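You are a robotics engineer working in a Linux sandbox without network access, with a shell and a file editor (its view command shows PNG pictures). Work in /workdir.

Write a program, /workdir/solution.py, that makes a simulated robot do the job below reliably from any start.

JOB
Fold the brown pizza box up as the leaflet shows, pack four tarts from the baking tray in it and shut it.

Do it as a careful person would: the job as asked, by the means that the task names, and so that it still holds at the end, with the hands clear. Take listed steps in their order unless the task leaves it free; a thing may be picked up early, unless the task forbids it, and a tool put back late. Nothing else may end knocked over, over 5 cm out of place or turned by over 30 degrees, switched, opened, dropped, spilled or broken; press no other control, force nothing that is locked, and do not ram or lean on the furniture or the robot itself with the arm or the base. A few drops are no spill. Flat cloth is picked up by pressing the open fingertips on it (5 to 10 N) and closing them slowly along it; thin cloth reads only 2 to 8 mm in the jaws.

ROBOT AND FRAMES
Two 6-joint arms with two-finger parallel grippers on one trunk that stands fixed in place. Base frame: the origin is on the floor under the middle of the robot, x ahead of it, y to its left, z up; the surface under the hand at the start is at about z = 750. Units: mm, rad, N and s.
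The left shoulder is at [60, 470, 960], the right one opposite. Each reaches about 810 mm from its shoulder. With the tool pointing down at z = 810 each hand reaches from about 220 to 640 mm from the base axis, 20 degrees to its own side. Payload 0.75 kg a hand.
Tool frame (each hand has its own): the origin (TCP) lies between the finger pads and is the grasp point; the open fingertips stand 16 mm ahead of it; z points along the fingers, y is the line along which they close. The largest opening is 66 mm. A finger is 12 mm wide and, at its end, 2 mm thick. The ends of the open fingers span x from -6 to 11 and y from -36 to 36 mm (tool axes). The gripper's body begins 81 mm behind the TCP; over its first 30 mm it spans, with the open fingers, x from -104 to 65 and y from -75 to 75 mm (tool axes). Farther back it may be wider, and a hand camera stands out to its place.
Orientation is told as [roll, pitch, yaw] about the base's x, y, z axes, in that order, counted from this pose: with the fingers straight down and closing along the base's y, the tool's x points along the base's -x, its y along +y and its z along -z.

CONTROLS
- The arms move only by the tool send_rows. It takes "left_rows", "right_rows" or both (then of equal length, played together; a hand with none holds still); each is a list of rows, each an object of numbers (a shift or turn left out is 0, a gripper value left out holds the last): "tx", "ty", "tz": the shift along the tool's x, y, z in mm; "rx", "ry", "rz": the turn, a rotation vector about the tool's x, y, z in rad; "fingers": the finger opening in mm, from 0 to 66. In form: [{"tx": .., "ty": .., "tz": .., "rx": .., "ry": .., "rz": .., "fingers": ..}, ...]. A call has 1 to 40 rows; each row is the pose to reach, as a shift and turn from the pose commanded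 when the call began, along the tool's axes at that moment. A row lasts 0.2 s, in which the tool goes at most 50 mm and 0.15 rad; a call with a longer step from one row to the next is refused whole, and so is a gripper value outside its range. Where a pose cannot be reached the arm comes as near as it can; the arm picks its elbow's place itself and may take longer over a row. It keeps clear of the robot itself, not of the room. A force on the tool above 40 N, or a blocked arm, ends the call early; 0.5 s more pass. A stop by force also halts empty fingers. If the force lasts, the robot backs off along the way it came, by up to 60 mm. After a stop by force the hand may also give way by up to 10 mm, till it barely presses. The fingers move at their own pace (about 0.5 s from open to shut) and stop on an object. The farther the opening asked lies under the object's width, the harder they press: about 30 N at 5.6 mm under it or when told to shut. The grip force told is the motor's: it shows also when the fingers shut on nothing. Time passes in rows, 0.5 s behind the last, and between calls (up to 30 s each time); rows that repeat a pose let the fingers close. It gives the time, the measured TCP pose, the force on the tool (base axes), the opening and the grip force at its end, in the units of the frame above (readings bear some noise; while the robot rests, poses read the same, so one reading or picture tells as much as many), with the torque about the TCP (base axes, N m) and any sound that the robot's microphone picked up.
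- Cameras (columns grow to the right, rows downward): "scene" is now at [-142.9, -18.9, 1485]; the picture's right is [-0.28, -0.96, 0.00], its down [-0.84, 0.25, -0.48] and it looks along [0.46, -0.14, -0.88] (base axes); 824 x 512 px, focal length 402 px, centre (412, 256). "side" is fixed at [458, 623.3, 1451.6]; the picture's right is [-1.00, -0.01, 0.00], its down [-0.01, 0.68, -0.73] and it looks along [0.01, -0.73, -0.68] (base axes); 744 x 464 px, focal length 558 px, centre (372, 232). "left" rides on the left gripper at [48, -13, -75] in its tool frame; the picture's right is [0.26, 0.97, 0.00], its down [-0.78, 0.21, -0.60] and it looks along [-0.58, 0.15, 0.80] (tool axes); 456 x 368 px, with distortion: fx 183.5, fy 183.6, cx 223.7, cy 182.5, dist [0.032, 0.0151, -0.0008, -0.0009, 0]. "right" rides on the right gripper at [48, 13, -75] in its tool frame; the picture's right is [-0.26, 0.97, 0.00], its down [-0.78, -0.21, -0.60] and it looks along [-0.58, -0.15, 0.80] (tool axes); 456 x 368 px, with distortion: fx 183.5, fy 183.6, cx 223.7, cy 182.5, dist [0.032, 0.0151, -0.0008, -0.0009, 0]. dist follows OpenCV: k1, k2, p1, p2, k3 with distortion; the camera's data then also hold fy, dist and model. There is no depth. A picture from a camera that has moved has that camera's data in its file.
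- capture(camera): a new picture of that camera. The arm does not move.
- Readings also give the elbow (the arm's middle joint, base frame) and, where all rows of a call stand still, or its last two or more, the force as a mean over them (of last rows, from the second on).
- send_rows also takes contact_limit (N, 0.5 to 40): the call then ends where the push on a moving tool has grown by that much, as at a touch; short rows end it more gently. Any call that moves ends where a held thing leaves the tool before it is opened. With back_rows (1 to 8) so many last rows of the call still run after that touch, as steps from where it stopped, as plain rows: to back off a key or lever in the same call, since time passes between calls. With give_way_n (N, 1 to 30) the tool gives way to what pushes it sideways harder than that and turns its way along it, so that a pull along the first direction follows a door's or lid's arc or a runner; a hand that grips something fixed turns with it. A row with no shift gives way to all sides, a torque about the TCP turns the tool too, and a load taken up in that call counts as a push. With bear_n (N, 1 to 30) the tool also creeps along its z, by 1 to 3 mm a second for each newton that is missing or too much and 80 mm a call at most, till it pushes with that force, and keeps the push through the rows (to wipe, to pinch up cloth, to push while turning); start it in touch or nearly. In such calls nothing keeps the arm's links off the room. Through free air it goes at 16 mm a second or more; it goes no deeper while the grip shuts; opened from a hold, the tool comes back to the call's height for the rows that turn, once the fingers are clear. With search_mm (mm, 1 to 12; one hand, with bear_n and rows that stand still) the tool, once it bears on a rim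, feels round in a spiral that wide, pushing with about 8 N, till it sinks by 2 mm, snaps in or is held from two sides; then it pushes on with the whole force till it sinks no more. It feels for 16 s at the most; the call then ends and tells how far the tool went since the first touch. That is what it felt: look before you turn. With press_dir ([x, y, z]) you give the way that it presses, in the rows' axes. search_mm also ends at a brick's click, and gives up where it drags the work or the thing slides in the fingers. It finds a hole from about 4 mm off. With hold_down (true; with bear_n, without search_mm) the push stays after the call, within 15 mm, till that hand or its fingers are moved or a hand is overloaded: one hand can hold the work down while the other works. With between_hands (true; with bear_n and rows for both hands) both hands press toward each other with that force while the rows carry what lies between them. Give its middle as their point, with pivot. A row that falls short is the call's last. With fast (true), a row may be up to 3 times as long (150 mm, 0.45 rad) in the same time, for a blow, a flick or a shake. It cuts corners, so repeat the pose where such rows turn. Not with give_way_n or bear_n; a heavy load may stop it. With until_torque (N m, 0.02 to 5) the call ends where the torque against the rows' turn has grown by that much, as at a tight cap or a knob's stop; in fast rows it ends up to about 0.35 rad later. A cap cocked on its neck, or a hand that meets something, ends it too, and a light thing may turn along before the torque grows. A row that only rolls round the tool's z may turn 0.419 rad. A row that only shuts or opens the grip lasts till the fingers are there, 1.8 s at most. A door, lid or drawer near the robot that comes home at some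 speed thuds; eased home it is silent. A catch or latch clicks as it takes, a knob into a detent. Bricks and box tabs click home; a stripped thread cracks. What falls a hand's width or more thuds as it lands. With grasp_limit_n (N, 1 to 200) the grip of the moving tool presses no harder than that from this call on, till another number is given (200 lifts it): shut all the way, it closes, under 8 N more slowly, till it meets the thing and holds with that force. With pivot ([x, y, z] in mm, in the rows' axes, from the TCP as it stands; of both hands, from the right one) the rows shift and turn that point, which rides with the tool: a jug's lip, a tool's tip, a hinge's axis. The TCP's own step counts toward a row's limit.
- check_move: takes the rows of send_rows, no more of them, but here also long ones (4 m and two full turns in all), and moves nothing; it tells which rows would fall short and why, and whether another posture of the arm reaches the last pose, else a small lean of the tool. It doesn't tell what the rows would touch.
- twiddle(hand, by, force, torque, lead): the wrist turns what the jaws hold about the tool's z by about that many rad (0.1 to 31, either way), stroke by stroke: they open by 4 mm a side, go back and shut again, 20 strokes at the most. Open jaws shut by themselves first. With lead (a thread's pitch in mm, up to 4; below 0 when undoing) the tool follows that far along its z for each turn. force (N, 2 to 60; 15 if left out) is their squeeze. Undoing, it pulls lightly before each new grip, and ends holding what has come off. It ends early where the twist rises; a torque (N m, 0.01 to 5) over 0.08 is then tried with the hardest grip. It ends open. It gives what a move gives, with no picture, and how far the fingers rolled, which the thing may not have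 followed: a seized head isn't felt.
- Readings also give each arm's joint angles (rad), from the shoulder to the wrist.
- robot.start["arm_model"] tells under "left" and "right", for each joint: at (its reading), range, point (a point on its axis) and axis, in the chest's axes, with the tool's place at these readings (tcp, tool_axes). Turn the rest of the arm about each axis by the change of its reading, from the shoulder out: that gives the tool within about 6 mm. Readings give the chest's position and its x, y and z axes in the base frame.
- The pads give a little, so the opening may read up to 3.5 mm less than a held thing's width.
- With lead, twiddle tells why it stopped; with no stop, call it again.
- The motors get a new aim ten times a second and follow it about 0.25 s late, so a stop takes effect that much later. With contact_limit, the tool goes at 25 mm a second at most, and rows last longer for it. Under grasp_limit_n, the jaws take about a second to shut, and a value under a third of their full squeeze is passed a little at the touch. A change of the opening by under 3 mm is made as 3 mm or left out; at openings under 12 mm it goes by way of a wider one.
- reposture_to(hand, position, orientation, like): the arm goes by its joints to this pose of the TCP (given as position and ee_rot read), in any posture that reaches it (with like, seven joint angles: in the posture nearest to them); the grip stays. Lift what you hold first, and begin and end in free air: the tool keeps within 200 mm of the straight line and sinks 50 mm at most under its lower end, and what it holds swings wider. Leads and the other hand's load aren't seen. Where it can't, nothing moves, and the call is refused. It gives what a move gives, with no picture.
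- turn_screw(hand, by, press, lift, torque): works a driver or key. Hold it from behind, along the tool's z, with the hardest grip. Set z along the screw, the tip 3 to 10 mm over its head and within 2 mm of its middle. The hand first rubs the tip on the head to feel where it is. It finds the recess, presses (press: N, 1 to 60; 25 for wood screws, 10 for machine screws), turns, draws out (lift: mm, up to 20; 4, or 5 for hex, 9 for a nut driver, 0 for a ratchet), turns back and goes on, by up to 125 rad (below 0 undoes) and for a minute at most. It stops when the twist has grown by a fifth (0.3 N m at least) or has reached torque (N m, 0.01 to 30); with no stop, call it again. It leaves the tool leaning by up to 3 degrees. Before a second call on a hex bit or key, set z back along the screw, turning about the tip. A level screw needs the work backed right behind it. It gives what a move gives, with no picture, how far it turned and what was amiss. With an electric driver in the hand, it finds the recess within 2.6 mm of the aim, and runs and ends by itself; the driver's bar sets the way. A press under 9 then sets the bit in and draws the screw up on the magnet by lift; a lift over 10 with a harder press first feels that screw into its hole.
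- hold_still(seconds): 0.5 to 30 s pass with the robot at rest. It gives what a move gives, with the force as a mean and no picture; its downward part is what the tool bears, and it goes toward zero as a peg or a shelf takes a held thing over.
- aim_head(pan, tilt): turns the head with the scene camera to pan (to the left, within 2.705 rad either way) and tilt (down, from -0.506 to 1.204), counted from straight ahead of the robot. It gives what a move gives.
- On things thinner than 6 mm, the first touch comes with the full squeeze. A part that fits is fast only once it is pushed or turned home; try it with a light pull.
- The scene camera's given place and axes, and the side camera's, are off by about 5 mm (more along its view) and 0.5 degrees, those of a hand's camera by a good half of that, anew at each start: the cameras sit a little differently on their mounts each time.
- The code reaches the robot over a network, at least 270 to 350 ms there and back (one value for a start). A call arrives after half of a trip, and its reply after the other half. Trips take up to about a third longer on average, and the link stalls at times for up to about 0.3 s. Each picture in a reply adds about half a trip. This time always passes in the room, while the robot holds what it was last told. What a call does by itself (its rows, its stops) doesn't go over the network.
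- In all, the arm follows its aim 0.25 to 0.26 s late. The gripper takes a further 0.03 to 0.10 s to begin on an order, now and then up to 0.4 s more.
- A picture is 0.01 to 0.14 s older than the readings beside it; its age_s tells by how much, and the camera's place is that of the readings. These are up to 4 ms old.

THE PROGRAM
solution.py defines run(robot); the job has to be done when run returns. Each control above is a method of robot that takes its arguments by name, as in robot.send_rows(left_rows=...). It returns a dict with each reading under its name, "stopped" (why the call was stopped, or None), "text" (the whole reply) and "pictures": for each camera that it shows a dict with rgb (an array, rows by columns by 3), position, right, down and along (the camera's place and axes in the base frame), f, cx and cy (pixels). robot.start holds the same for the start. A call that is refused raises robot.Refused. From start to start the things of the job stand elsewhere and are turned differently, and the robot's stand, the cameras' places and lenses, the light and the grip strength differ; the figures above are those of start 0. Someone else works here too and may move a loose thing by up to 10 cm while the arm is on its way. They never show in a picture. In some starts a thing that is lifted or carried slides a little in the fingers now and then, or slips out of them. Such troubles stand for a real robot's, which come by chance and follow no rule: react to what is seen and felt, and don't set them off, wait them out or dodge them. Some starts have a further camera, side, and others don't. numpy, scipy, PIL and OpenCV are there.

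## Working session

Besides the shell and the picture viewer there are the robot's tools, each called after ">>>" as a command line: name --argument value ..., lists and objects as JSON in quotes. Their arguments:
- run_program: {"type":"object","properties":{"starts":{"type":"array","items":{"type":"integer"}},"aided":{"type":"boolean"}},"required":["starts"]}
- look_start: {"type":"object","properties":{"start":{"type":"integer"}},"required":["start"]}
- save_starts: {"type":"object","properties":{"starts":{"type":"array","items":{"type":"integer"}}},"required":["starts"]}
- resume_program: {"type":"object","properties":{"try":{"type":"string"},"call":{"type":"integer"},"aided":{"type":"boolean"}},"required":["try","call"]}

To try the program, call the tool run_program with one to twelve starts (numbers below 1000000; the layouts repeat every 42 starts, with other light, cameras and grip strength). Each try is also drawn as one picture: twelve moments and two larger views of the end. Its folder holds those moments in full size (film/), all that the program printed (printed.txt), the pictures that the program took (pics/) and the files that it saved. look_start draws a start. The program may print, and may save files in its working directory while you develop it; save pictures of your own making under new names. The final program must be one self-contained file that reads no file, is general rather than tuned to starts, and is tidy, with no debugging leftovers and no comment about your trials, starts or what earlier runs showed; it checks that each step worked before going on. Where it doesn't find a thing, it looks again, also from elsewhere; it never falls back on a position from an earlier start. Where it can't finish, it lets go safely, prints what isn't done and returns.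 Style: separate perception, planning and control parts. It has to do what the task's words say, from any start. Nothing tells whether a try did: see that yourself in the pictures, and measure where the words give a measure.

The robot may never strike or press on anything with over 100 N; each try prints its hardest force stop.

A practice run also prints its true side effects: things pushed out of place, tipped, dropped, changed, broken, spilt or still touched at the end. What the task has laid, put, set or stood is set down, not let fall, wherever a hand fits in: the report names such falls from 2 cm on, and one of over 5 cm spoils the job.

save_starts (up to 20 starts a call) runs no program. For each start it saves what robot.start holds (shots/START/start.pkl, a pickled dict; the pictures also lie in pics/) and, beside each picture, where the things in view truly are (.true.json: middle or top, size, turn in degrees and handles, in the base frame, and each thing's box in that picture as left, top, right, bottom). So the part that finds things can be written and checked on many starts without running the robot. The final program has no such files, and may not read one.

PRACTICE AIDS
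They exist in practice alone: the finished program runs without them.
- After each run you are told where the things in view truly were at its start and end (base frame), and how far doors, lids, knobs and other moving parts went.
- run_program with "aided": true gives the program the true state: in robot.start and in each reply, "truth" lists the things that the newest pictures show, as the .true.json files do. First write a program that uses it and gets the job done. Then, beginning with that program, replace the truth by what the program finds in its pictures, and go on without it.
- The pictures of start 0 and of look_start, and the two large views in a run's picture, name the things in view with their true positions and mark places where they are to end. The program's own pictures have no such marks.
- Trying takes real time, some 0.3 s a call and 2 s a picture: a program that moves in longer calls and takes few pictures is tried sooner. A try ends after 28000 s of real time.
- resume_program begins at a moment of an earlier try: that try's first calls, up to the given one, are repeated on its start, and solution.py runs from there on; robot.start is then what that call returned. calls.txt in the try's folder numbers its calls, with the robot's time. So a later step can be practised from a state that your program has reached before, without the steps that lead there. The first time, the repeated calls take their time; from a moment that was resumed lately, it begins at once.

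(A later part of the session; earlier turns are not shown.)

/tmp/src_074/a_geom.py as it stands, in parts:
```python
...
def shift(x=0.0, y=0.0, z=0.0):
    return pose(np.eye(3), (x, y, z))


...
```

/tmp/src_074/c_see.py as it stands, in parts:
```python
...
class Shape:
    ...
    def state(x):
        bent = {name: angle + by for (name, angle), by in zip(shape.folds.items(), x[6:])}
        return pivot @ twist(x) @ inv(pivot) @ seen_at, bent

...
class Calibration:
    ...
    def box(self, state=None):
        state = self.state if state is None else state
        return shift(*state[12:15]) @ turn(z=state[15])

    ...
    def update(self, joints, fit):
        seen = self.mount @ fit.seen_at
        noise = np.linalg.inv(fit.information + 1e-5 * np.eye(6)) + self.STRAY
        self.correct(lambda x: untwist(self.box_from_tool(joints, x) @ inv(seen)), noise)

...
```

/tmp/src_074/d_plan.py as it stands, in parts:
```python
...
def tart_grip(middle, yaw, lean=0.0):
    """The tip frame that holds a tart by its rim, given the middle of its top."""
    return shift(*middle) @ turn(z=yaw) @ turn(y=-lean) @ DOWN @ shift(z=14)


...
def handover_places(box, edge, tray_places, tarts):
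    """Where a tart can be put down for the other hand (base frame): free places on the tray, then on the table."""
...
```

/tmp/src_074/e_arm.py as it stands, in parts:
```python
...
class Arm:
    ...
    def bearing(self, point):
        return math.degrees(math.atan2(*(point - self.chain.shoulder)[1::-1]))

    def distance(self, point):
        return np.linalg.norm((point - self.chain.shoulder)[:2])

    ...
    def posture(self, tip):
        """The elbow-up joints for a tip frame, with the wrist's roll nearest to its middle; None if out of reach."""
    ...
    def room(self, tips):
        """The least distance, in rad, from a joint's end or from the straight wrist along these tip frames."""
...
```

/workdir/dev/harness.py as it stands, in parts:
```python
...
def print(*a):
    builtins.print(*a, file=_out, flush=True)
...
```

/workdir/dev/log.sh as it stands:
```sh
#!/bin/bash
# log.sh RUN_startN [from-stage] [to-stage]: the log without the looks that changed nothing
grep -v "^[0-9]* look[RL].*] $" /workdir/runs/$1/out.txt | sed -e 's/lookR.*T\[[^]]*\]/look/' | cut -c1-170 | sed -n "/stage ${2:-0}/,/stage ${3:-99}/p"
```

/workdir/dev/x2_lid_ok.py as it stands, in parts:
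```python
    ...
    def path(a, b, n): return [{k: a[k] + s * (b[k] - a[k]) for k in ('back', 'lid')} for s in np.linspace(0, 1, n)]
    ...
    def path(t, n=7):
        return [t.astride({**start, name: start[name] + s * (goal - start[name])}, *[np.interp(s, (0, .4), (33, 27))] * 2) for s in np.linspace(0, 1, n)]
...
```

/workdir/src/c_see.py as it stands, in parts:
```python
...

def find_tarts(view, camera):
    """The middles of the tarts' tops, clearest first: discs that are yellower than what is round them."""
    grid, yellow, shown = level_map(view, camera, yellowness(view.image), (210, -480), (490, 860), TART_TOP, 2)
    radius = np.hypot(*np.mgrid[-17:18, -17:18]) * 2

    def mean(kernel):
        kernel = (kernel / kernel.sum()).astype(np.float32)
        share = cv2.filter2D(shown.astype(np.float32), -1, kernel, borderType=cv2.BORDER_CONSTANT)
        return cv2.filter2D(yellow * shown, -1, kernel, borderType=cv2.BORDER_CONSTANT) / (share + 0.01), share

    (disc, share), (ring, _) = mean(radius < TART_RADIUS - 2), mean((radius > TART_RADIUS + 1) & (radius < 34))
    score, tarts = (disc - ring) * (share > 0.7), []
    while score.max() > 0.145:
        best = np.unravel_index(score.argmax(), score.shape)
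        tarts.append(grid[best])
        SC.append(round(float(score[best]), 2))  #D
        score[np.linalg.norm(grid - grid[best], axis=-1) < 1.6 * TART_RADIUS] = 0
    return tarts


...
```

```bash
cd /workdir; dev/log.sh 074_start19 7 | head -70; dev/log.sh 074_start14 7 | head -60
```

```text
== stage 7 packing the tarts call 615 t1472
619 packed [0.29, 0.25, 0.31, 0.31, 0.3, 0.3] T [99 362 14] [147 471 14] [68 440 14] [177 392 14]
623 tart left [466 158] [464.8 158.1] T[466 161 764] [0.29, 0.25, 0.44, 0.35, 0.32, 0.24]
625 tart left [466 158] [464.9 158.1] T[466 161 764] [0.43, 0.34, 0.32]
628 gripped tip [105 359 11] err [2 -1 1] F [-1 -0 1] w42 g10
636 tart right [384 -22] [384.6 -22.5] T[384 -17 760] [0.48, 0.36, 0.35, 0.29]
638 tart right [384 -22] [384.7 -22.9] T[384 -17 760] [0.48, 0.34, 0.32, 0.27]
641 gripped tip [20 180 6] err [-1 -2 -4] F [-2 -2 2] w45 g2
648 packed [-27 -22] [0.31, 0.31, 0.3, 0.27] T [-28 -22 13] [147 471 14] [68 440 14] [177 392 14]
652 tart left [436 236] [436.1 236.7] T[437 240 764] [0.31, 0.25, 0.16, 0.44, 0.29, 0.27]
654 tart left [436 236] [436.6 236.5] T[437 240 764] [0.41, 0.25, 0.21]
657 gripped tip [73 440 9] err [2 -0 0] F [-2 1 0] w44 g8
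665 tart right [384 -22] [383.7 -22.1] T[383 -16 760] [0.48, 0.35, 0.3]
667 tart right [384 -22] [383.3 -22.5] T[383 -16 760] [0.47, 0.32, 0.26]
670 gripped tip [19 179 8] err [-1 -3 -2] F [-0 -0 4] w43 g10
677 packed [-27 -25] [25 -26] [0.3, 0.3, 0.25, 0.21] T [-28 -22 13] [25 -25 13] [147 471 14] [177 392 14]
681 tart left [544 186] [543.8 186.5] T[545 190 764] [0.31, 0.25, 0.41, 0.34]
683 tart left [544 186] [543.7 186.6] T[545 190 764] [0.43, 0.34]
686 gripped tip [184 393 11] err [2 2 1] F [-0 1 -0] w42 g1
694 tart right [384 -22] [384.1 -22.6] T[384 -17 760] [0.48, 0.35]
696 tart right [384 -22] [384.1 -22.5] T[384 -17 760] [0.48, 0.32]
699 gripped tip [20 180 6] err [-0 -1 -4] F [-0 0 3] w45 g2
706 packed [-27 -23] [30 34] [27 -25] [0.3, 0.25, 0.23, 0.21, 0.15] T [-28 -22 13] [25 -25 13] [30 37 13] [147 471 14]
710 tart left [514 266] [514.6 265.7] T[516 269 764] [0.31, 0.33]
712 tart left [516 266] [514.7 265.6] T[516 269 764] [0.32]
715 gripped tip [152 471 10] err [1 1 -0] F [-1 0 1] w45 g9
723 tart right [386 -22] [384.9 -22.3] T[384 -17 760] [0.48]
725 tart right [384 -24] [384.4 -22.9] T[384 -17 760] [0.48]
728 gripped tip [19 179 6] err [-0 -2 -4] F [-0 -1 2] w42 g11
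   STOP 730 stopped in row 12 (right hand): the held thing left the tool; the comm [-0.4, -0.9, -1.0]
731 TROUBLE the right arm was stopped in row 12 (right hand): the held thing left the tool; the commanded pose is now the measured one put:1796 < pack:1835 < pack_tarts:1
732 peek [363 -217 1] 
740 scan 0.80 [366 -213 -1] T[363 -217 1]
746 packed [-28 -24] [30 35] [26 -25] [0.28, 0.26, 0.23, 0.22] T [-28 -24 13] [26 -24 13] [30 36 13] [-31 119 10]
750 tart right [330 -104] [329.5 -104.6] T[330 -99 760] [0.28, 0.41]
752 tart right [330 -104] [329.7 -105.1] T[330 -99 760] [0.41]
755 gripped tip [-30 110 1] err [0 -8 -10] F [0 0 4] w39 g10
   STOP 757 stopped in row 16 (right hand): the force on the tool passed its limit [-1.3, -0.7, 6.0]
758 TROUBLE the right arm was stopped in row 16 (right hand): the force on the tool passed its limit at 44 N (the readings are from after the stop); the commanded put:179
759 peek [425 -247 27] back=26 inner=86 top=93
768 scan 0.68 [423 -240 18] T[425 -247 27]
770 searched -inf [443 -298 31] T[425 -247 27]
770 TROUBLE the box is not where it was expected look:1379 < look:2072 < hover:1389 < overview:1397
771 peek [425 -247 27] back=26
776 scan 0.72 [423 -240 18] T[425 -247 27]
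778 searched -inf [447 -298 31] T[425 -247 27]
778 TROUBLE the box is not where it was expected look:1379 < look:2072 < hover:1389 < overview:1397
779 peek [425 -247 27] back=26
784 scan 0.72 [419 -236 18] T[425 -247 27]
786 searched -inf [451 -294 29] T[425 -247 27]
786 TROUBLE the box is not where it was expected look:1379 < look:2072 < hover:1389 < overview:1397
787 peek [425 -247 27] back=26
792 scan 0.71 [419 -236 18] T[425 -247 27]
794 searched -inf [447 -294 29] T[425 -247 27]
794 TROUBLE the box is not where it was expected look:1379 < look:2072 < hover:1389 < overview:1397
795 peek [425 -247 27] back=26
FAILED packing the tarts
real 1266 s
== stage 7 packing the tarts call 506 t1219
510 packed [0.36, 0.35, 0.29, 0.41, 0.38, 0.37] T [14 188 14] [78 243 14] [-40 252 14] [23 307 14]
514 tart right [370 -14] [369.7 -14.9] T[371 -13 764] [0.35, 0.29, 0.49, 0.44, 0.44, 0.37]
516 tart right [370 -14] [369.9 -14.7] T[371 -13 764] [0.5, 0.46, 0.36, 0.29]
519 gripped tip [14 188 6] err [-2 -2 -3] F [0 -1 3] w43 g2
526 packed [-30 -23] [0.38, 0.37, 0.28] T [-31 -25 13] [78 243 14] [-40 252 14] [23 307 14]
530 tart right [318 52] [318.2 51.4] T[320 54 764] [0.29, 0.19, 0.16, 0.49, 0.37, 0.26]
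532 tart right [318 52] [318.8 51.5] T[320 54 764] [0.49, 0.36]
535 gripped tip [-39 259 9] err [-1 3 -1] F [1 0 1] w43 g11
542 packed [-30 -24] [30 -31] [0.38, 0.36, 0.27, 0.21] T [-31 -25 13] [31 -32 13] [78 243 14] [23 307 14]
546 tart left [430 38] [429.2 38.2] T[438 39 764] [0.36, 0.29, 0.19, 0.15, 0.36, 0.24]
548 tart left [428 38] [428.0 39.0] T[438 39 764] [0.35]
551 gripped tip [84 238 11] err [1 -3 -0] F [-2 1 0] w43 g7
559 tart right [366 -6] [366.6 -5.5] T[369 -3 764] [0.49, 0.44]
561 tart right [368 -4] [367.3 -4.8] T[369 -3 764] [0.5, 0.45]
564 gripped tip [14 198 5] err [1 -1 -4] F [1 1 5] w44 g9
571 packed [-29 -24] [30 35] [32 -31] [0.37, 0.27, 0.22, 0.21] T [-31 -25 13] [31 -32 13] [30 35 13] [23 307 14]
573 TROUBLE a tart is out of reach hand_over:1819 < pack_tarts:1987
574 peek [347 -200 -3] 
581 scan 0.76 [344 -193 -5] T[347 -200 -3]
587 packed [-29 -23] [30 34] [32 -32] [0.15, 0.39, 0.27, 0.22, 0.21, 0.15] T [-31 -25 13] [31 -32 13] [30 35 13] [23 307 14]
589 TROUBLE a tart is out of reach hand_over:1819 < pack_tarts:1987
590 peek [347 -200 -3] 
597 scan 0.77 [344 -192 -3] T[347 -200 -3]
603 packed [-29 -25] [31 33] [31 -32] [0.36, 0.16, 0.38, 0.28, 0.22, 0.21] T [-31 -25 13] [31 -32 13] [30 35 13] [23 307 14]
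605 TROUBLE a tart is out of reach hand_over:1819 < pack_tarts:1987
606 peek [347 -200 -3] 
613 scan 0.78 [349 -191 -5] T[347 -200 -3]
619 packed [-31 -25] [30 33] [30 -33] [0.36, 0.16, 0.39, 0.27, 0.22, 0.21] T [-31 -25 13] [31 -32 13] [30 35 13] [23 307 14]
621 TROUBLE a tart is out of reach hand_over:1819 < pack_tarts:1987
622 peek [347 -200 -3] 
629 scan 0.77 [348 -191 -3] T[347 -200 -3]
635 packed [-29 -27] [30 33] [32 -33] [0.36, 0.15, 0.39, 0.27, 0.22, 0.21] T [-31 -25 13] [31 -32 13] [30 35 13] [23 307 14]
637 TROUBLE a tart is out of reach hand_over:1819 < pack_tarts:1987
638 peek [347 -200 -3] 
645 scan 0.77 [348 -191 -5] T[347 -200 -3]
651 packed [-28 -25] [30 32] [30 -34] [0.36, 0.16, 0.38, 0.27, 0.22, 0.21] T [-31 -25 13] [31 -32 13] [30 35 13] [23 307 14]
653 TROUBLE a tart is out of reach hand_over:1819 < pack_tarts:1987
654 peek [347 -200 -3] 
FAILED packing the tarts
real 1031 s
```

```bash
cd /workdir; for s in 17 8 2; do echo "#### $s"; dev/log.sh 074_start$s 8 | grep -v "^[0-9]* searched" | head -62; done
```

```text
#### 17
== stage 8 shutting the box call 609 t1426
620 upright tip [-21 -83 53] err [-1 4 2] F [-0 -1 2] w30 g0
621 peek [359 -197 -1] back=90 lid=48 nw=88 top=85
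623 lowered tip [-24 -64 49] err [-4 1 -2] F [-1 1 -1] w66 g0
624 peek [359 -196 -2] back=90 flap=55 lid=71 top=85
626 lookL 137/20 s3 [362 -197 -1] z-0 T[359 -196 -2] back=89(90) lid=70(70)
628 bent tip [-20 77 83] err [0 0 1] F [-3 6 2] w0 g7
629 peek [359 -197 -1] back=86 flap=88 lid=77 nw=88 top=85
630 guided tip [-22 74 58] err [-2 -3 3] F [-1 3 2] w0 g6
631 peek [359 -198 -1] back=86 flap=100 lid=78 top=85
632 tucked tip [-21 -65 50] err [-1 0 6] F [-6 -7 22] w66 g0
633 peek [359 -198 -1] back=91 flap=102 lid=76 top=85
635 home tip [-22 -63 43] err [-2 3 3] F [-3 -3 14] w66 g0
638 lookL 91/5 s2 [364 -194 0] z-1 T[360 -192 -1] back=55(54) lid=52(53)
645 look lid=47(52)
649 upright tip [-22 -82 50] err [-2 2 2] F [-1 -2 2] w30 g1
650 peek [360 -192 -1] back=85 flap=47 lid=62 top=85
652 lowered tip [-24 -64 50] err [-4 1 -1] F [-1 0 -0] w66 g0
653 peek [360 -192 -1] back=90 flap=48 lid=69 top=85
655 lookL 77/9 s2 [367 -194 -0] z-1 T[360 -192 -1] back=90(89) lid=68(69)
657 bent tip [-20 77 84] err [0 0 1] F [-2 6 1] w0 g6
658 peek [361 -193 -1] back=85 flap=91 lid=75 nw=88 top=85
659 guided tip [-21 73 60] err [-1 -4 5] F [1 1 1] w0 g7
660 peek [361 -193 -1] back=86 flap=102 lid=77 top=85
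661 tucked tip [-21 -65 49] err [-1 0 5] F [-5 -6 17] w66 g0
662 peek [361 -195 -1] back=90 flap=101 lid=76 top=85
664 home tip [-22 -63 42] err [-2 2 2] F [-4 -2 12] w66 g0
667 lookL 88/8 s0 [366 -193 0] z-1 T[362 -190 0] back=54(?) lid=51(53)
678 upright tip [-24 -84 51] err [-4 0 2] F [-3 -2 2] w29 g0
679 peek [362 -190 0] back=86 flap=48 lid=60 top=85
681 lowered tip [-25 -65 51] err [-5 -0 -0] F [-0 -1 -2] w66 g0
682 peek [362 -190 0] back=90 flap=48 lid=70 top=85
684 lookL 78/1 s2 [364 -193 0] z-1 T[362 -190 0] back=90(89) lid=68(70)
686 bent tip [-21 75 84] err [-1 -2 0] F [-3 6 1] w0 g6
687 peek [363 -190 0] back=85 flap=99 lid=74 nw=88 top=85
688 guided tip [-23 71 59] err [-3 -6 4] F [1 0 2] w0 g6
689 peek [363 -191 0] back=86 flap=107 lid=77 top=85
690 tucked tip [-22 -67 49] err [-2 -2 5] F [-5 -5 17] w66 g1
691 peek [363 -193 0] back=90 flap=104 lid=76 top=85
693 home tip [-22 -65 42] err [-2 1 2] F [-1 -1 11] w66 g2
696 lookL 89/6 s1 [367 -190 1] z-1 T[364 -187 0] back=55(53) lid=51(53)
696 TROUBLE the lid does not stay shut shut_box:1997
697 peek [364 -187 0] 
704 scan 0.79 [367 -190 1] T[364 -187 0]
716 upright tip [-23 -83 50] err [-3 2 1] F [-2 -2 3] w29 g0
717 peek [364 -189 0] back=89 flap=49 lid=59 top=84
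719 lowered tip [-26 -64 48] err [-6 1 -3] F [-0 0 -2] w66 g0
720 peek [364 -189 0] back=90 flap=49 lid=71 top=84
722 lookL 139/16 s2 [366 -191 1] z-0 T[364 -188 0] back=88(90) lid=72(71)
724 bent tip [-18 77 81] err [2 0 1] F [-2 9 3] w0 g11
725 peek [365 -190 1] back=86 flap=85 lid=80 nw=88 top=84
726 guided tip [-23 73 59] err [-3 -4 4] F [1 1 1] w0 g10
727 peek [366 -190 1] back=86 flap=102 lid=77 top=84
728 tucked tip [-22 -68 44] err [-2 -3 0] F [-2 -2 4] w66 g0
729 peek [366 -190 1] back=87 flap=101 lid=86 top=84
731 home tip [-23 -68 38] err [-3 -3 -2] F [-1 -1 5] w66 g0
734 lookL 153/0 s1 [370 -194 1] z0 T[366 -190 1] lid=90(95) flap=87(85)
== DONE call 738 t1683
739 peek [366 -190 1] back=88
real 1146 s
#### 8
== stage 8 shutting the box call 609 t1382
611 lookL 121/0 s0 [356 -199 -0] z-0 T[363 -199 0] top=81(88)
616 look top=81(88)
620 upright tip [-22 -83 52] err [-2 4 1] F [1 -2 3] w30 g0
621 peek [363 -199 0] back=89 lid=53 nw=87 top=88
623 lowered tip [-23 -64 50] err [-3 1 -1] F [0 -0 -1] w66 g0
624 peek [363 -198 0] back=90 flap=55 lid=70 top=88
626 lookL 139/13 s1 [357 -200 0] z0 T[363 -198 0] top=81(88) back=88(90) lid=71(70)
628 bent tip [-18 78 82] err [2 1 0] F [-3 8 3] w0 g6
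629 peek [365 -200 0] back=86 flap=75 lid=81 nw=88 top=88
630 guided tip [-13 72 79] err [7 -5 24] F [-4 14 18] w0 g5
631 peek [369 -206 -1] back=86 flap=73 lid=82 top=88
632 tucked tip [-16 -73 48] err [4 -8 4] F [-5 -11 16] w65 g0
633 peek [370 -207 -1] back=86 flap=72 lid=82 nw=88 top=88
635 home tip [-20 -65 43] err [-0 0 3] F [-4 -3 12] w66 g1
638 lookL 96/3 s3 [361 -205 -1] z0 T[368 -203 -1] top=81(88) back=56(55) lid=52(54) flap=54(44)
640 lookL 90/2 s0 [360 -204 -1] z0 T[368 -203 -1] top=81(88) flap=54(44)
645 look top=81(88) lid=49(53) flap=54(44)
649 upright tip [-21 -81 49] err [-1 4 1] F [-1 -4 1] w29 g1
650 peek [368 -202 -1] back=90 flap=44 lid=58 top=88
652 lowered tip [-21 -63 50] err [-1 2 -1] F [-0 -1 -2] w66 g1
653 peek [368 -202 -1] back=90 flap=44 lid=69 top=88
655 lookL 145/6 s1 [361 -203 -1] z0 T[368 -202 -1] top=81(88) back=87(90) lid=71(69) flap=54(44)
657 bent tip [-18 78 83] err [2 1 1] F [-3 9 3] w0 g6
658 peek [370 -203 -1] back=86 flap=76 lid=81 nw=88 top=88
659 guided tip [-13 73 79] err [7 -4 24] F [-5 15 19] w0 g6
660 peek [374 -209 -1] back=86 flap=73 lid=82 top=88
661 tucked tip [-16 -71 47] err [4 -6 3] F [-5 -11 16] w65 g0
662 peek [374 -210 -2] back=86 flap=72 lid=82 nw=88 top=88
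664 home tip [-22 -64 42] err [-2 1 2] F [-3 -2 10] w66 g0
667 lookL 84/9 s2 [364 -206 -2] z-0 T[372 -206 -2] top=81(88) back=56(55) lid=55(55) flap=54(44)
669 lookL 90/2 s0 [364 -208 -2] z1 T[372 -206 -2] top=81(88) flap=54(44)
674 look top=81(88) lid=49(54) flap=53(44)
678 upright tip [-23 -81 47] err [-3 4 -1] F [-1 -3 2] w30 g1
679 peek [373 -206 -2] back=90 flap=44 lid=62 top=88
681 lowered tip [-24 -63 48] err [-4 2 -3] F [1 -1 -2] w66 g0
682 peek [373 -206 -2] back=90 flap=44 lid=71 top=88
684 lookL 129/24 s1 [365 -207 -2] z0 T[373 -205 -2] top=81(88) back=88(90) lid=71(71) flap=53(44)
686 bent tip [-19 77 82] err [1 0 1] F [-3 9 2] w0 g5
687 peek [374 -207 -2] back=86 flap=78 lid=81 nw=88 top=88
688 guided tip [-13 72 81] err [7 -5 26] F [-4 13 19] w0 g6
689 peek [378 -213 -3] back=86 flap=77 lid=81 nw=88 top=88
690 tucked tip [-18 -72 48] err [2 -7 4] F [-9 -13 22] w65 g0
691 peek [378 -213 -3] back=86 flap=73 lid=82 nw=88 top=88
693 home tip [-23 -65 41] err [-3 1 1] F [-3 -3 14] w66 g1
696 lookL 92/3 s3 [370 -211 -4] z0 T[377 -210 -4] top=81(88) back=55(55) lid=55(55) flap=53(42)
696 TROUBLE the lid does not stay shut shut_box:1997
697 peek [377 -210 -4] flap=42 top=88
704 scan 0.78 [374 -215 -4] T[377 -210 -4]
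706 look lid=51(54) flap=53(42)
708 lookL 119/3 s0 [369 -210 -4] z-0 T[377 -210 -4] top=81(88) flap=52(42)
712 look top=81(88) flap=52(42)
716 upright tip [-21 -83 48] err [-1 2 -0] F [-1 -3 2] w30 g1
717 peek [377 -210 -4] back=88 flap=42 lid=63 top=88
719 lowered tip [-22 -64 49] err [-2 1 -2] F [1 -1 -2] w66 g0
720 peek [377 -209 -4] back=90 flap=42 lid=70 top=88
722 lookL 141/14 s1 [369 -210 -3] z0 T[377 -209 -4] top=81(88) back=88(90) lid=71(70) flap=52(42)
724 bent tip [-18 78 81] err [2 1 -1] F [-1 8 3] w0 g12
725 peek [379 -211 -4] back=86 flap=81 lid=80 top=88
726 guided tip [-19 77 56] err [1 -0 1] F [-1 3 1] w0 g13
727 peek [381 -215 -4] back=86 flap=91 lid=82 top=88
728 tucked tip [-22 -69 41] err [-2 -4 -3] F [-1 -2 1] w66 g0
#### 2
== stage 8 shutting the box call 644 t1458
655 upright tip [-23 -83 52] err [-3 4 2] F [-2 -2 2] w28 g0
656 peek [365 -200 -3] back=87 lid=54 nw=88 top=88
658 lowered tip [-24 -64 50] err [-4 1 -1] F [-0 -1 -1] w66 g0
659 peek [365 -200 -3] back=90 flap=55 lid=70 top=88
661 lookL 143/5 s1 [364 -203 -4] z-0 T[365 -200 -3] back=94(90) lid=65(70)
663 bent tip [-22 76 79] err [-2 -1 2] F [-3 7 2] w0 g0
664 peek [366 -200 -3] back=86 flap=82 lid=79 nw=88 top=88
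665 guided tip [-16 77 60] err [4 -0 5] F [1 3 3] w0 g0
666 peek [368 -203 -3] back=86 flap=87 lid=80 top=88
667 tucked tip [-20 -67 49] err [-0 -2 5] F [-5 -9 19] w66 g1
668 peek [367 -204 -3] back=90 flap=92 lid=76 top=87
670 home tip [-21 -65 42] err [-1 1 2] F [-1 -3 13] w66 g0
673 lookL 84/7 s1 [365 -206 -4] z-1 T[367 -202 -3] back=59(54) lid=50(54) flap=57(44)
675 lookL 83/4 s1 [363 -205 -4] z-1 T[367 -202 -3] flap=57(44)
680 look lid=47(52) flap=57(44)
684 upright tip [-21 -81 48] err [-1 3 -0] F [-1 -2 3] w30 g0
685 peek [367 -200 -4] back=86 flap=44 lid=65 top=87
687 lowered tip [-24 -63 47] err [-4 2 -4] F [-0 -1 -2] w66 g0
688 peek [366 -200 -4] back=90 flap=44 lid=71 top=87
690 lookL 131/23 s1 [366 -204 -4] z-0 T[366 -200 -4] back=94(90) lid=65(71) flap=56(44)
692 bent tip [-20 77 77] err [0 -0 -0] F [-3 8 2] w0 g0
693 peek [367 -202 -4] back=86 flap=84 lid=76 nw=88 top=87
694 guided tip [-17 72 71] err [3 -5 16] F [-4 10 13] w1 g0
695 peek [370 -207 -4] back=86 flap=73 lid=82 top=87
696 tucked tip [-20 -71 47] err [-0 -6 3] F [-7 -12 22] w66 g0
697 peek [370 -207 -4] back=86 flap=72 lid=82 top=87
699 home tip [-22 -65 41] err [-2 0 1] F [-4 -4 16] w66 g0
702 lookL 81/10 s1 [366 -207 -5] z-0 T[370 -205 -5] back=59(54) lid=50(54) flap=56(41)
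704 lookL 82/8 s1 [368 -209 -6] z-1 T[370 -205 -5] back=56(54) flap=56(41)
709 look lid=47(53) flap=56(41)
713 upright tip [-22 -80 50] err [-2 4 1] F [-2 -1 2] w30 g0
714 peek [370 -202 -5] back=83 flap=41 lid=62 top=87
716 lowered tip [-24 -64 48] err [-4 1 -3] F [-0 -0 -1] w66 g0
717 peek [370 -202 -5] back=90 flap=41 lid=69 top=87
719 lookL 147/4 s3 [371 -206 -6] z0 T[370 -202 -5] back=88(89) lid=72(69) flap=56(41)
721 bent tip [-19 76 77] err [1 -1 0] F [-3 6 1] w0 g0
722 peek [370 -206 -5] back=85 flap=80 lid=76 top=87
723 guided tip [-17 71 70] err [3 -6 15] F [-1 6 11] w0 g1
724 peek [372 -209 -5] back=86 flap=79 lid=81 top=87
725 tucked tip [-21 -70 48] err [-1 -5 4] F [-8 -12 21] w66 g0
726 peek [372 -211 -5] back=87 flap=76 lid=81 top=87
728 home tip [-23 -66 41] err [-3 0 1] F [-4 -4 16] w66 g1
731 lookL 85/4 s2 [368 -211 -6] z-0 T[371 -210 -5] back=56(54) lid=55(55) flap=56(39)
731 TROUBLE the lid does not stay shut shut_box:1997
732 peek [371 -210 -5] flap=39
739 scan 0.74 [382 -215 -8] T[371 -210 -5]
741 look lid=51(55) flap=56(39)
743 lookL 110/6 s0 [369 -213 -6] z-0 T[371 -210 -5] flap=56(39)
747 look flap=56(39)
751 upright tip [-23 -81 50] err [-3 3 2] F [-1 -3 2] w29 g1
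752 peek [371 -207 -6] back=86 flap=39 lid=60 top=87
754 lowered tip [-25 -64 50] err [-5 1 -1] F [0 -1 -2] w66 g0
755 peek [371 -207 -6] back=88 flap=39 lid=71 top=87
757 lookL 75/2 s1 [371 -211 -6] z-0 T[371 -207 -6] back=90(88) lid=69(71) flap=56(39)
759 bent tip [-19 77 80] err [1 -0 2] F [-4 7 3] w0 g0
760 peek [372 -209 -5] back=85 flap=83 lid=74 nw=88 top=87
761 guided tip [-14 77 62] err [6 0 7] F [-0 5 4] w0 g0
762 peek [373 -211 -5] back=86 flap=81 lid=81 top=87
763 tucked tip [-22 -68 49] err [-2 -3 5] F [-5 -8 19] w66 g0
764 peek [372 -214 -6] back=89 flap=84 lid=77 top=87
766 home tip [-23 -67 42] err [-3 -1 2] F [-3 -4 12] w66 g0
```

```bash
cd /workdir; dev/log.sh 074_start3 1 3 | tail -n +52 | grep -v "twisted" | head -75; dev/log.sh 074_start1 1 2 | grep -B6 -A8 "short of its"
```

```text
173 swept 85 in [-20 5] /15 out [8 33] w40 g7 F [1 6 15]
174 peek [404 -297 0] fs=85 nbe=-13 nfe=-13
178 look nbe=0(-13) fs=49(43)
180 look nfe=0(-13) nbe=0(-13)
183 swept 156 in [-27 4] /27 out [-14 14] w16 g6 F [0 3 15]
184 peek [393 -300 0] fs=138 nbe=-13 nfe=-12
189 searched -0.30 [392 -298 3] T[377 -304 2]
189 look nbe=0(-13) fs=83(81)
== stage 2 folding the ears call 189 t375
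191 look nfe=0(-12) nbe=0(-13)
195 searched -0.33 [428 -294 -0] T[428 -294 -1]
195 look nbe=0(-13)
199 peek [438 -285 -6] fbe=145 nbe=-13
203 look nbe=0(-13) fbe=87(85)
207 peek [393 -246 23] nbe=121 nfe=-12
211 searched -inf [403 -240 23] T[393 -247 23]
211 look nbe=86(63)
213 look nbe=86(63)
215 look nbe=68(63)
217 searched -0.28 [393 -242 26] T[393 -247 23]
217 look nfe=0(-12)
225 peek [349 -255 43] nbe=107 nfe=-11
229 searched -inf [354 -244 41] T[348 -252 42]
229 look nbe=68(56)
231 look nbe=68(56)
233 look nfe=0(-11) nbe=68(56)
237 look nbe=68(56)
241 peek [430 -286 1] nbe=149 nfe=-10
245 look nbe=68(87)
245 TROUBLE the near back ear does not stay in fold_ears:1931
246 peek [427 -282 2] nbe=87
252 scan 0.85 [443 -282 3] T[427 -282 2]
254 look nbe=68(87)
258 peek [422 -277 6] nbe=146 nfe=-10
262 look nbe=68(87)
266 peek [417 -272 8] nbe=150 nfe=-10
270 look nbe=68(90)
274 peek [413 -267 10] nbe=150 nfe=-10
278 look nbe=68(90)
278 TROUBLE the near back ear does not stay in fold_ears:1931
279 peek [409 -264 11] nbe=90
285 scan 0.85 [424 -271 12] T[409 -264 11]
287 look nbe=68(90)
291 peek [411 -264 11] nbe=150 nfe=-10
295 look nbe=68(90)
299 peek [397 -254 18] nbe=146 nfe=-10
303 look nbe=68(86)
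305 look nfe=0(-10) nbe=68(86)
309 look nbe=68(86)
313 peek [429 -287 1] nbe=149 nfe=-10
317 look nbe=68(87)
317 TROUBLE the near back ear does not stay in fold_ears:1931
318 peek [421 -276 5] nbe=87
324 scan 0.85 [433 -282 6] T[421 -276 5]
326 look nbe=68(87)
330 peek [406 -266 13] nbe=142 nfe=-10
334 look nbe=68(84)
338 peek [403 -261 16] nbe=149 nfe=-10
342 look nbe=68(90)
346 peek [398 -258 17] nbe=150 nfe=-10
350 look nbe=68(90)
350 TROUBLE the near back ear does not stay in fold_ears:1931
351 peek [392 -253 19] nbe=90
357 scan 0.83 [407 -261 19] T[392 -253 19]
359 look nbe=68(90)
361 look nfe=0(-10) nbe=68(90)
365 look nbe=68(90)
369 peek [424 -279 4] nbe=146 nfe=-10
373 look nbe=68(86)
377 peek [422 -273 5] nbe=150 nfe=-10
381 look nbe=68(90)
385 peek [417 -270 7] nbe=149 nfe=-10
389 look nbe=68(90)
389 TROUBLE the near back ear does not stay in fold_ears:1931
390 peek [415 -265 7] nbe=90
188 swept 156 in [-48 3] /46 out [-29 16] w23 g0 F [-0 3 13]
189 peek [331 -296 5] fs=94 nbe=-7 nfe=-7
194 searched -inf [346 -305 2] T[329 -297 5]
194 look nbe=0(-7)
196 look nfe=0(-7) nbe=0(-7)
   TEXT 197 right hand out of reach, approached as far as the arm can: row 3 (row 3: the arm would meet the robot's body; short by 4.0 mm and 0.0 rad)
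   STOP 197 short of its goal [1.0, 0.4, 1.4]
198 TROUBLE the right arm was short of its goal carry:1442 < bring:1460 < crease:1547 < fold_sides:1922
199 peek [329 -297 5] nbe=-7 nfe=-7
207 scan 0.82 [331 -309 5] T[329 -297 5]
209 look nbe=0(-7)
211 look nfe=0(-7) nbe=0(-7)
215 searched -0.33 [420 -294 0] T[417 -285 0]
215 look nbe=0(-7)
217 look nfe=0(-7) nbe=0(-7)
221 swept 156 in [-49 3] /48 out [-25 19] w29 g5 F [1 0 17]
```

```bash
cd /workdir; cat > dev/st.py <<'EOF'
"""Loads a saved state against the present sources: g (namespace) and load(run, name) -> bench."""
import pickle, glob, numpy as np
g = {}; exec(''.join(l for p in sorted(glob.glob('/workdir/src/*.py')) for l in open(p) if not l.rstrip().endswith('#D')), g)
def load(run, name):
    st = pickle.load(open(f'/workdir/runs/{run}/state_{name}.pkl', 'rb'))
    job = g['Bench'].__new__(g['Bench']); job.__dict__.update(st['job']); job.shape = g['Shape'](**st['shape'])
    for n, d in st['arms'].items():
        a = g['Arm'].__new__(g['Arm']); a.__dict__.update(d)
        a.chain = g['Chain'].__new__(g['Chain']); a.chain.__dict__.update(d['chain'])
        a.calibration = g['Calibration'].__new__(g['Calibration']); a.calibration.__dict__.update(d['calibration'], chain=a.chain)
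        setattr(job, n, a)
    return job
EOF
python3 - <<'EOF'
import sys; sys.path.insert(0,'dev')
from st import *
globals().update(g)
b = load('074_start14','end')
print(b.tarts, b.tray_places, b.edge, b.box[:3,3], b.left.calibration.state.round(1))
pl = handover_places(b.box, b.edge, b.tray_places, b.tarts)
print([(p[:2], round(b.right.distance(p))) for p in pl[:14]])
for m in [b.tarts[0], pl[0]]:
  for lean in (0,12,25,35):
    grip = tart_grip(m, b.left.bearing(m), lean)
    print(m, lean, b.left.room([grip, grip @ shift(z=-85), shift(z=35) @ grip]), b.left.posture(grip))
EOF
```

```text
[array([378., 112., 774.]), array([ 684., -254.,  774.])] [array([312.,  62., 774.]), array([378., 112., 774.]), array([362.,  -4., 774.]), array([430.,  48., 774.])] 220.0 [ 343.80172766 -200.60470587  750.76347286] [-4.000e-01  6.000e-01 -7.000e-01  8.000e-01  3.000e+00  8.000e-01
 -1.500e+00 -9.000e-01  8.000e-01 -4.000e-01  0.000e+00 -4.000e-01
  3.397e+02 -2.027e+02  7.503e+02 -2.300e+00]
[(array([312.,  62.]), 589), (array([362.,  -4.]), 555), (array([430.,  48.]), 637), (array([455., -50.]), 577), (array([465., -50.]), 584), (array([475., -50.]), 591), (array([485., -40.]), 605), (array([485., -50.]), 598), (array([485., -60.]), 591), (array([265., -30.]), 486), (array([495., -30.]), 619), (array([265., -40.]), 476), (array([495., -40.]), 612), (array([495., -50.]), 605)]
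[378. 112. 774.] 0 0.5363230551590573 [ 0.8469179   0.68540694  1.51308921 -0.00521948  0.89362616 -0.03208571]
[378. 112. 774.] 12 0.4192535785106273 [ 8.46419774e-01  5.85328846e-01  1.72814071e+00  5.42240332e-04
  5.69253579e-01 -3.93162134e-02]
[378. 112. 774.] 25 0.05821821596828253 [ 0.84579947  0.51978456  1.92797547  0.02551754  0.20821822 -0.06594903]
[378. 112. 774.] 35 -0.2324274088381613 [ 0.84531839  0.50481596  2.05653328 -0.40591126 -0.08242741  0.36411244]
[312.  62. 774.] 0 0.534399835857009 [ 1.0199557   0.68733016  1.50928521 -0.00523232  0.89550681 -0.03205616]
[312.  62. 774.] 12 0.4209139925515124 [ 1.01945908e+00  5.87020129e-01  1.72478873e+00  5.03756761e-04
  5.70913993e-01 -3.92613223e-02]
[312.  62. 774.] 25 0.05978146852690186 [ 1.0188406   0.52126807  1.92492739  0.02526686  0.20978147 -0.06568081]
[312.  62. 774.] 35 -0.23096563245961335 [ 1.01834585  0.50612403  2.05363571 -0.42792371 -0.08096563  0.3861317 ]
```

```bash
cd /workdir; python3 - <<'EOF'
import sys, glob, json, os; sys.path.insert(0,'dev')
from st import *
from PIL import Image
src = ''.join(open(p).read() for p in sorted(glob.glob('/workdir/src/*.py'))); G={'SC':[]}; exec(src.replace('0.145','0.10'), G)
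for d in sorted(glob.glob('runs/07[34]_start*')):
    fs = sorted(glob.glob(d+'/pics/*scene.png'))
    row=[]
    for f in fs[1:2]+fs[-3:-2]:
        cam = json.load(open(f[:-4]+'.json')); cam['rgb']=np.array(Image.open(f).convert('RGB'))
        v = G['View'](cam); G['SC'].clear(); t = G['find_tarts'](v, v.frame)
        row.append(' '.join('%.2f'%s + ('(%d,%d)'%tuple(p[:2]) if s<0.26 else '') for s,p in zip(G['SC'],t)))
    print(d[5:], ' | '.join(row))
EOF
```

```text
073_start1 0.30 0.28 0.25(486,248) 0.22(476,164) | 0.30 0.29 0.26 0.22(476,164)
073_start10 0.29 0.27 0.25(568,116) 0.24(580,36) | 0.25(568,116) 0.24(580,36) 0.13(332,-226)
073_start15 0.26 0.23(470,130) 0.21(474,12) 0.19(530,74) | 0.24(418,70) 0.23(472,134) 0.18(532,78) 0.16(318,-226) 0.10(670,-388)
073_start16 0.34 0.30 0.26 0.26 | 0.30 0.12(292,-250)
073_start18 0.37 0.36 0.33 0.29 | 0.37 0.29 0.13(354,-212) 0.12(474,-266) 0.12(480,-120) 0.11(522,-340) 0.10(626,-414)
073_start19 0.36 0.31 0.30 0.26 0.10(690,-92) | 0.35 0.31 0.30 0.25(538,190)
073_start4 0.33 0.30 0.29 0.27 | 0.19(346,-216) 0.10(646,-340)
073_start5 0.33 0.31 0.28 0.27 | 0.33 0.29 0.12(322,-218)
073_start6 0.40 0.39 0.35 0.34 | 0.39 0.35 0.17(324,-252) 0.14(392,-256)
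074_start0 0.35 0.33 0.30 0.28 0.11(452,368) | 0.35 0.30 0.11(452,368) 0.10(330,-220)
074_start1 0.31 0.29 0.25(486,248) 0.22(476,164) | 0.31 0.25(486,248) 0.11(314,-232)
074_start14 0.39 0.36 0.35 0.29 | 0.36 0.16(306,-212) 0.11(368,-156) 0.11(430,-126) 0.10(684,-442)
074_start15 0.25(414,70) 0.23(470,130) 0.21(474,12) 0.18(530,74) | 0.33 0.15(316,-214) 0.11(380,-156)
074_start17 0.31 0.29 0.26 0.26 | 0.20(330,-222) 0.16(326,-158)
074_start19 0.36 0.31 0.30 0.25(536,190) 0.10(690,-92) | 0.20(340,-162)
074_start2 0.35 0.34 0.31 0.28 0.11(684,-270) | 0.14(344,-244) 0.11(690,-268) 0.11(348,-180) 0.11(630,-370) 0.10(476,-162) 0.10(460,-302)
074_start3 0.27 0.27 0.23(580,40) 0.22(630,108) | 0.27 0.22(582,38) 0.21(630,108) 0.12(350,-214) 0.10(458,370)
074_start4 0.33 0.31 0.29 0.27 | 0.14(358,-248)
074_start8 0.33 0.31 0.27 0.25(456,176) | 0.15(332,-238)
```

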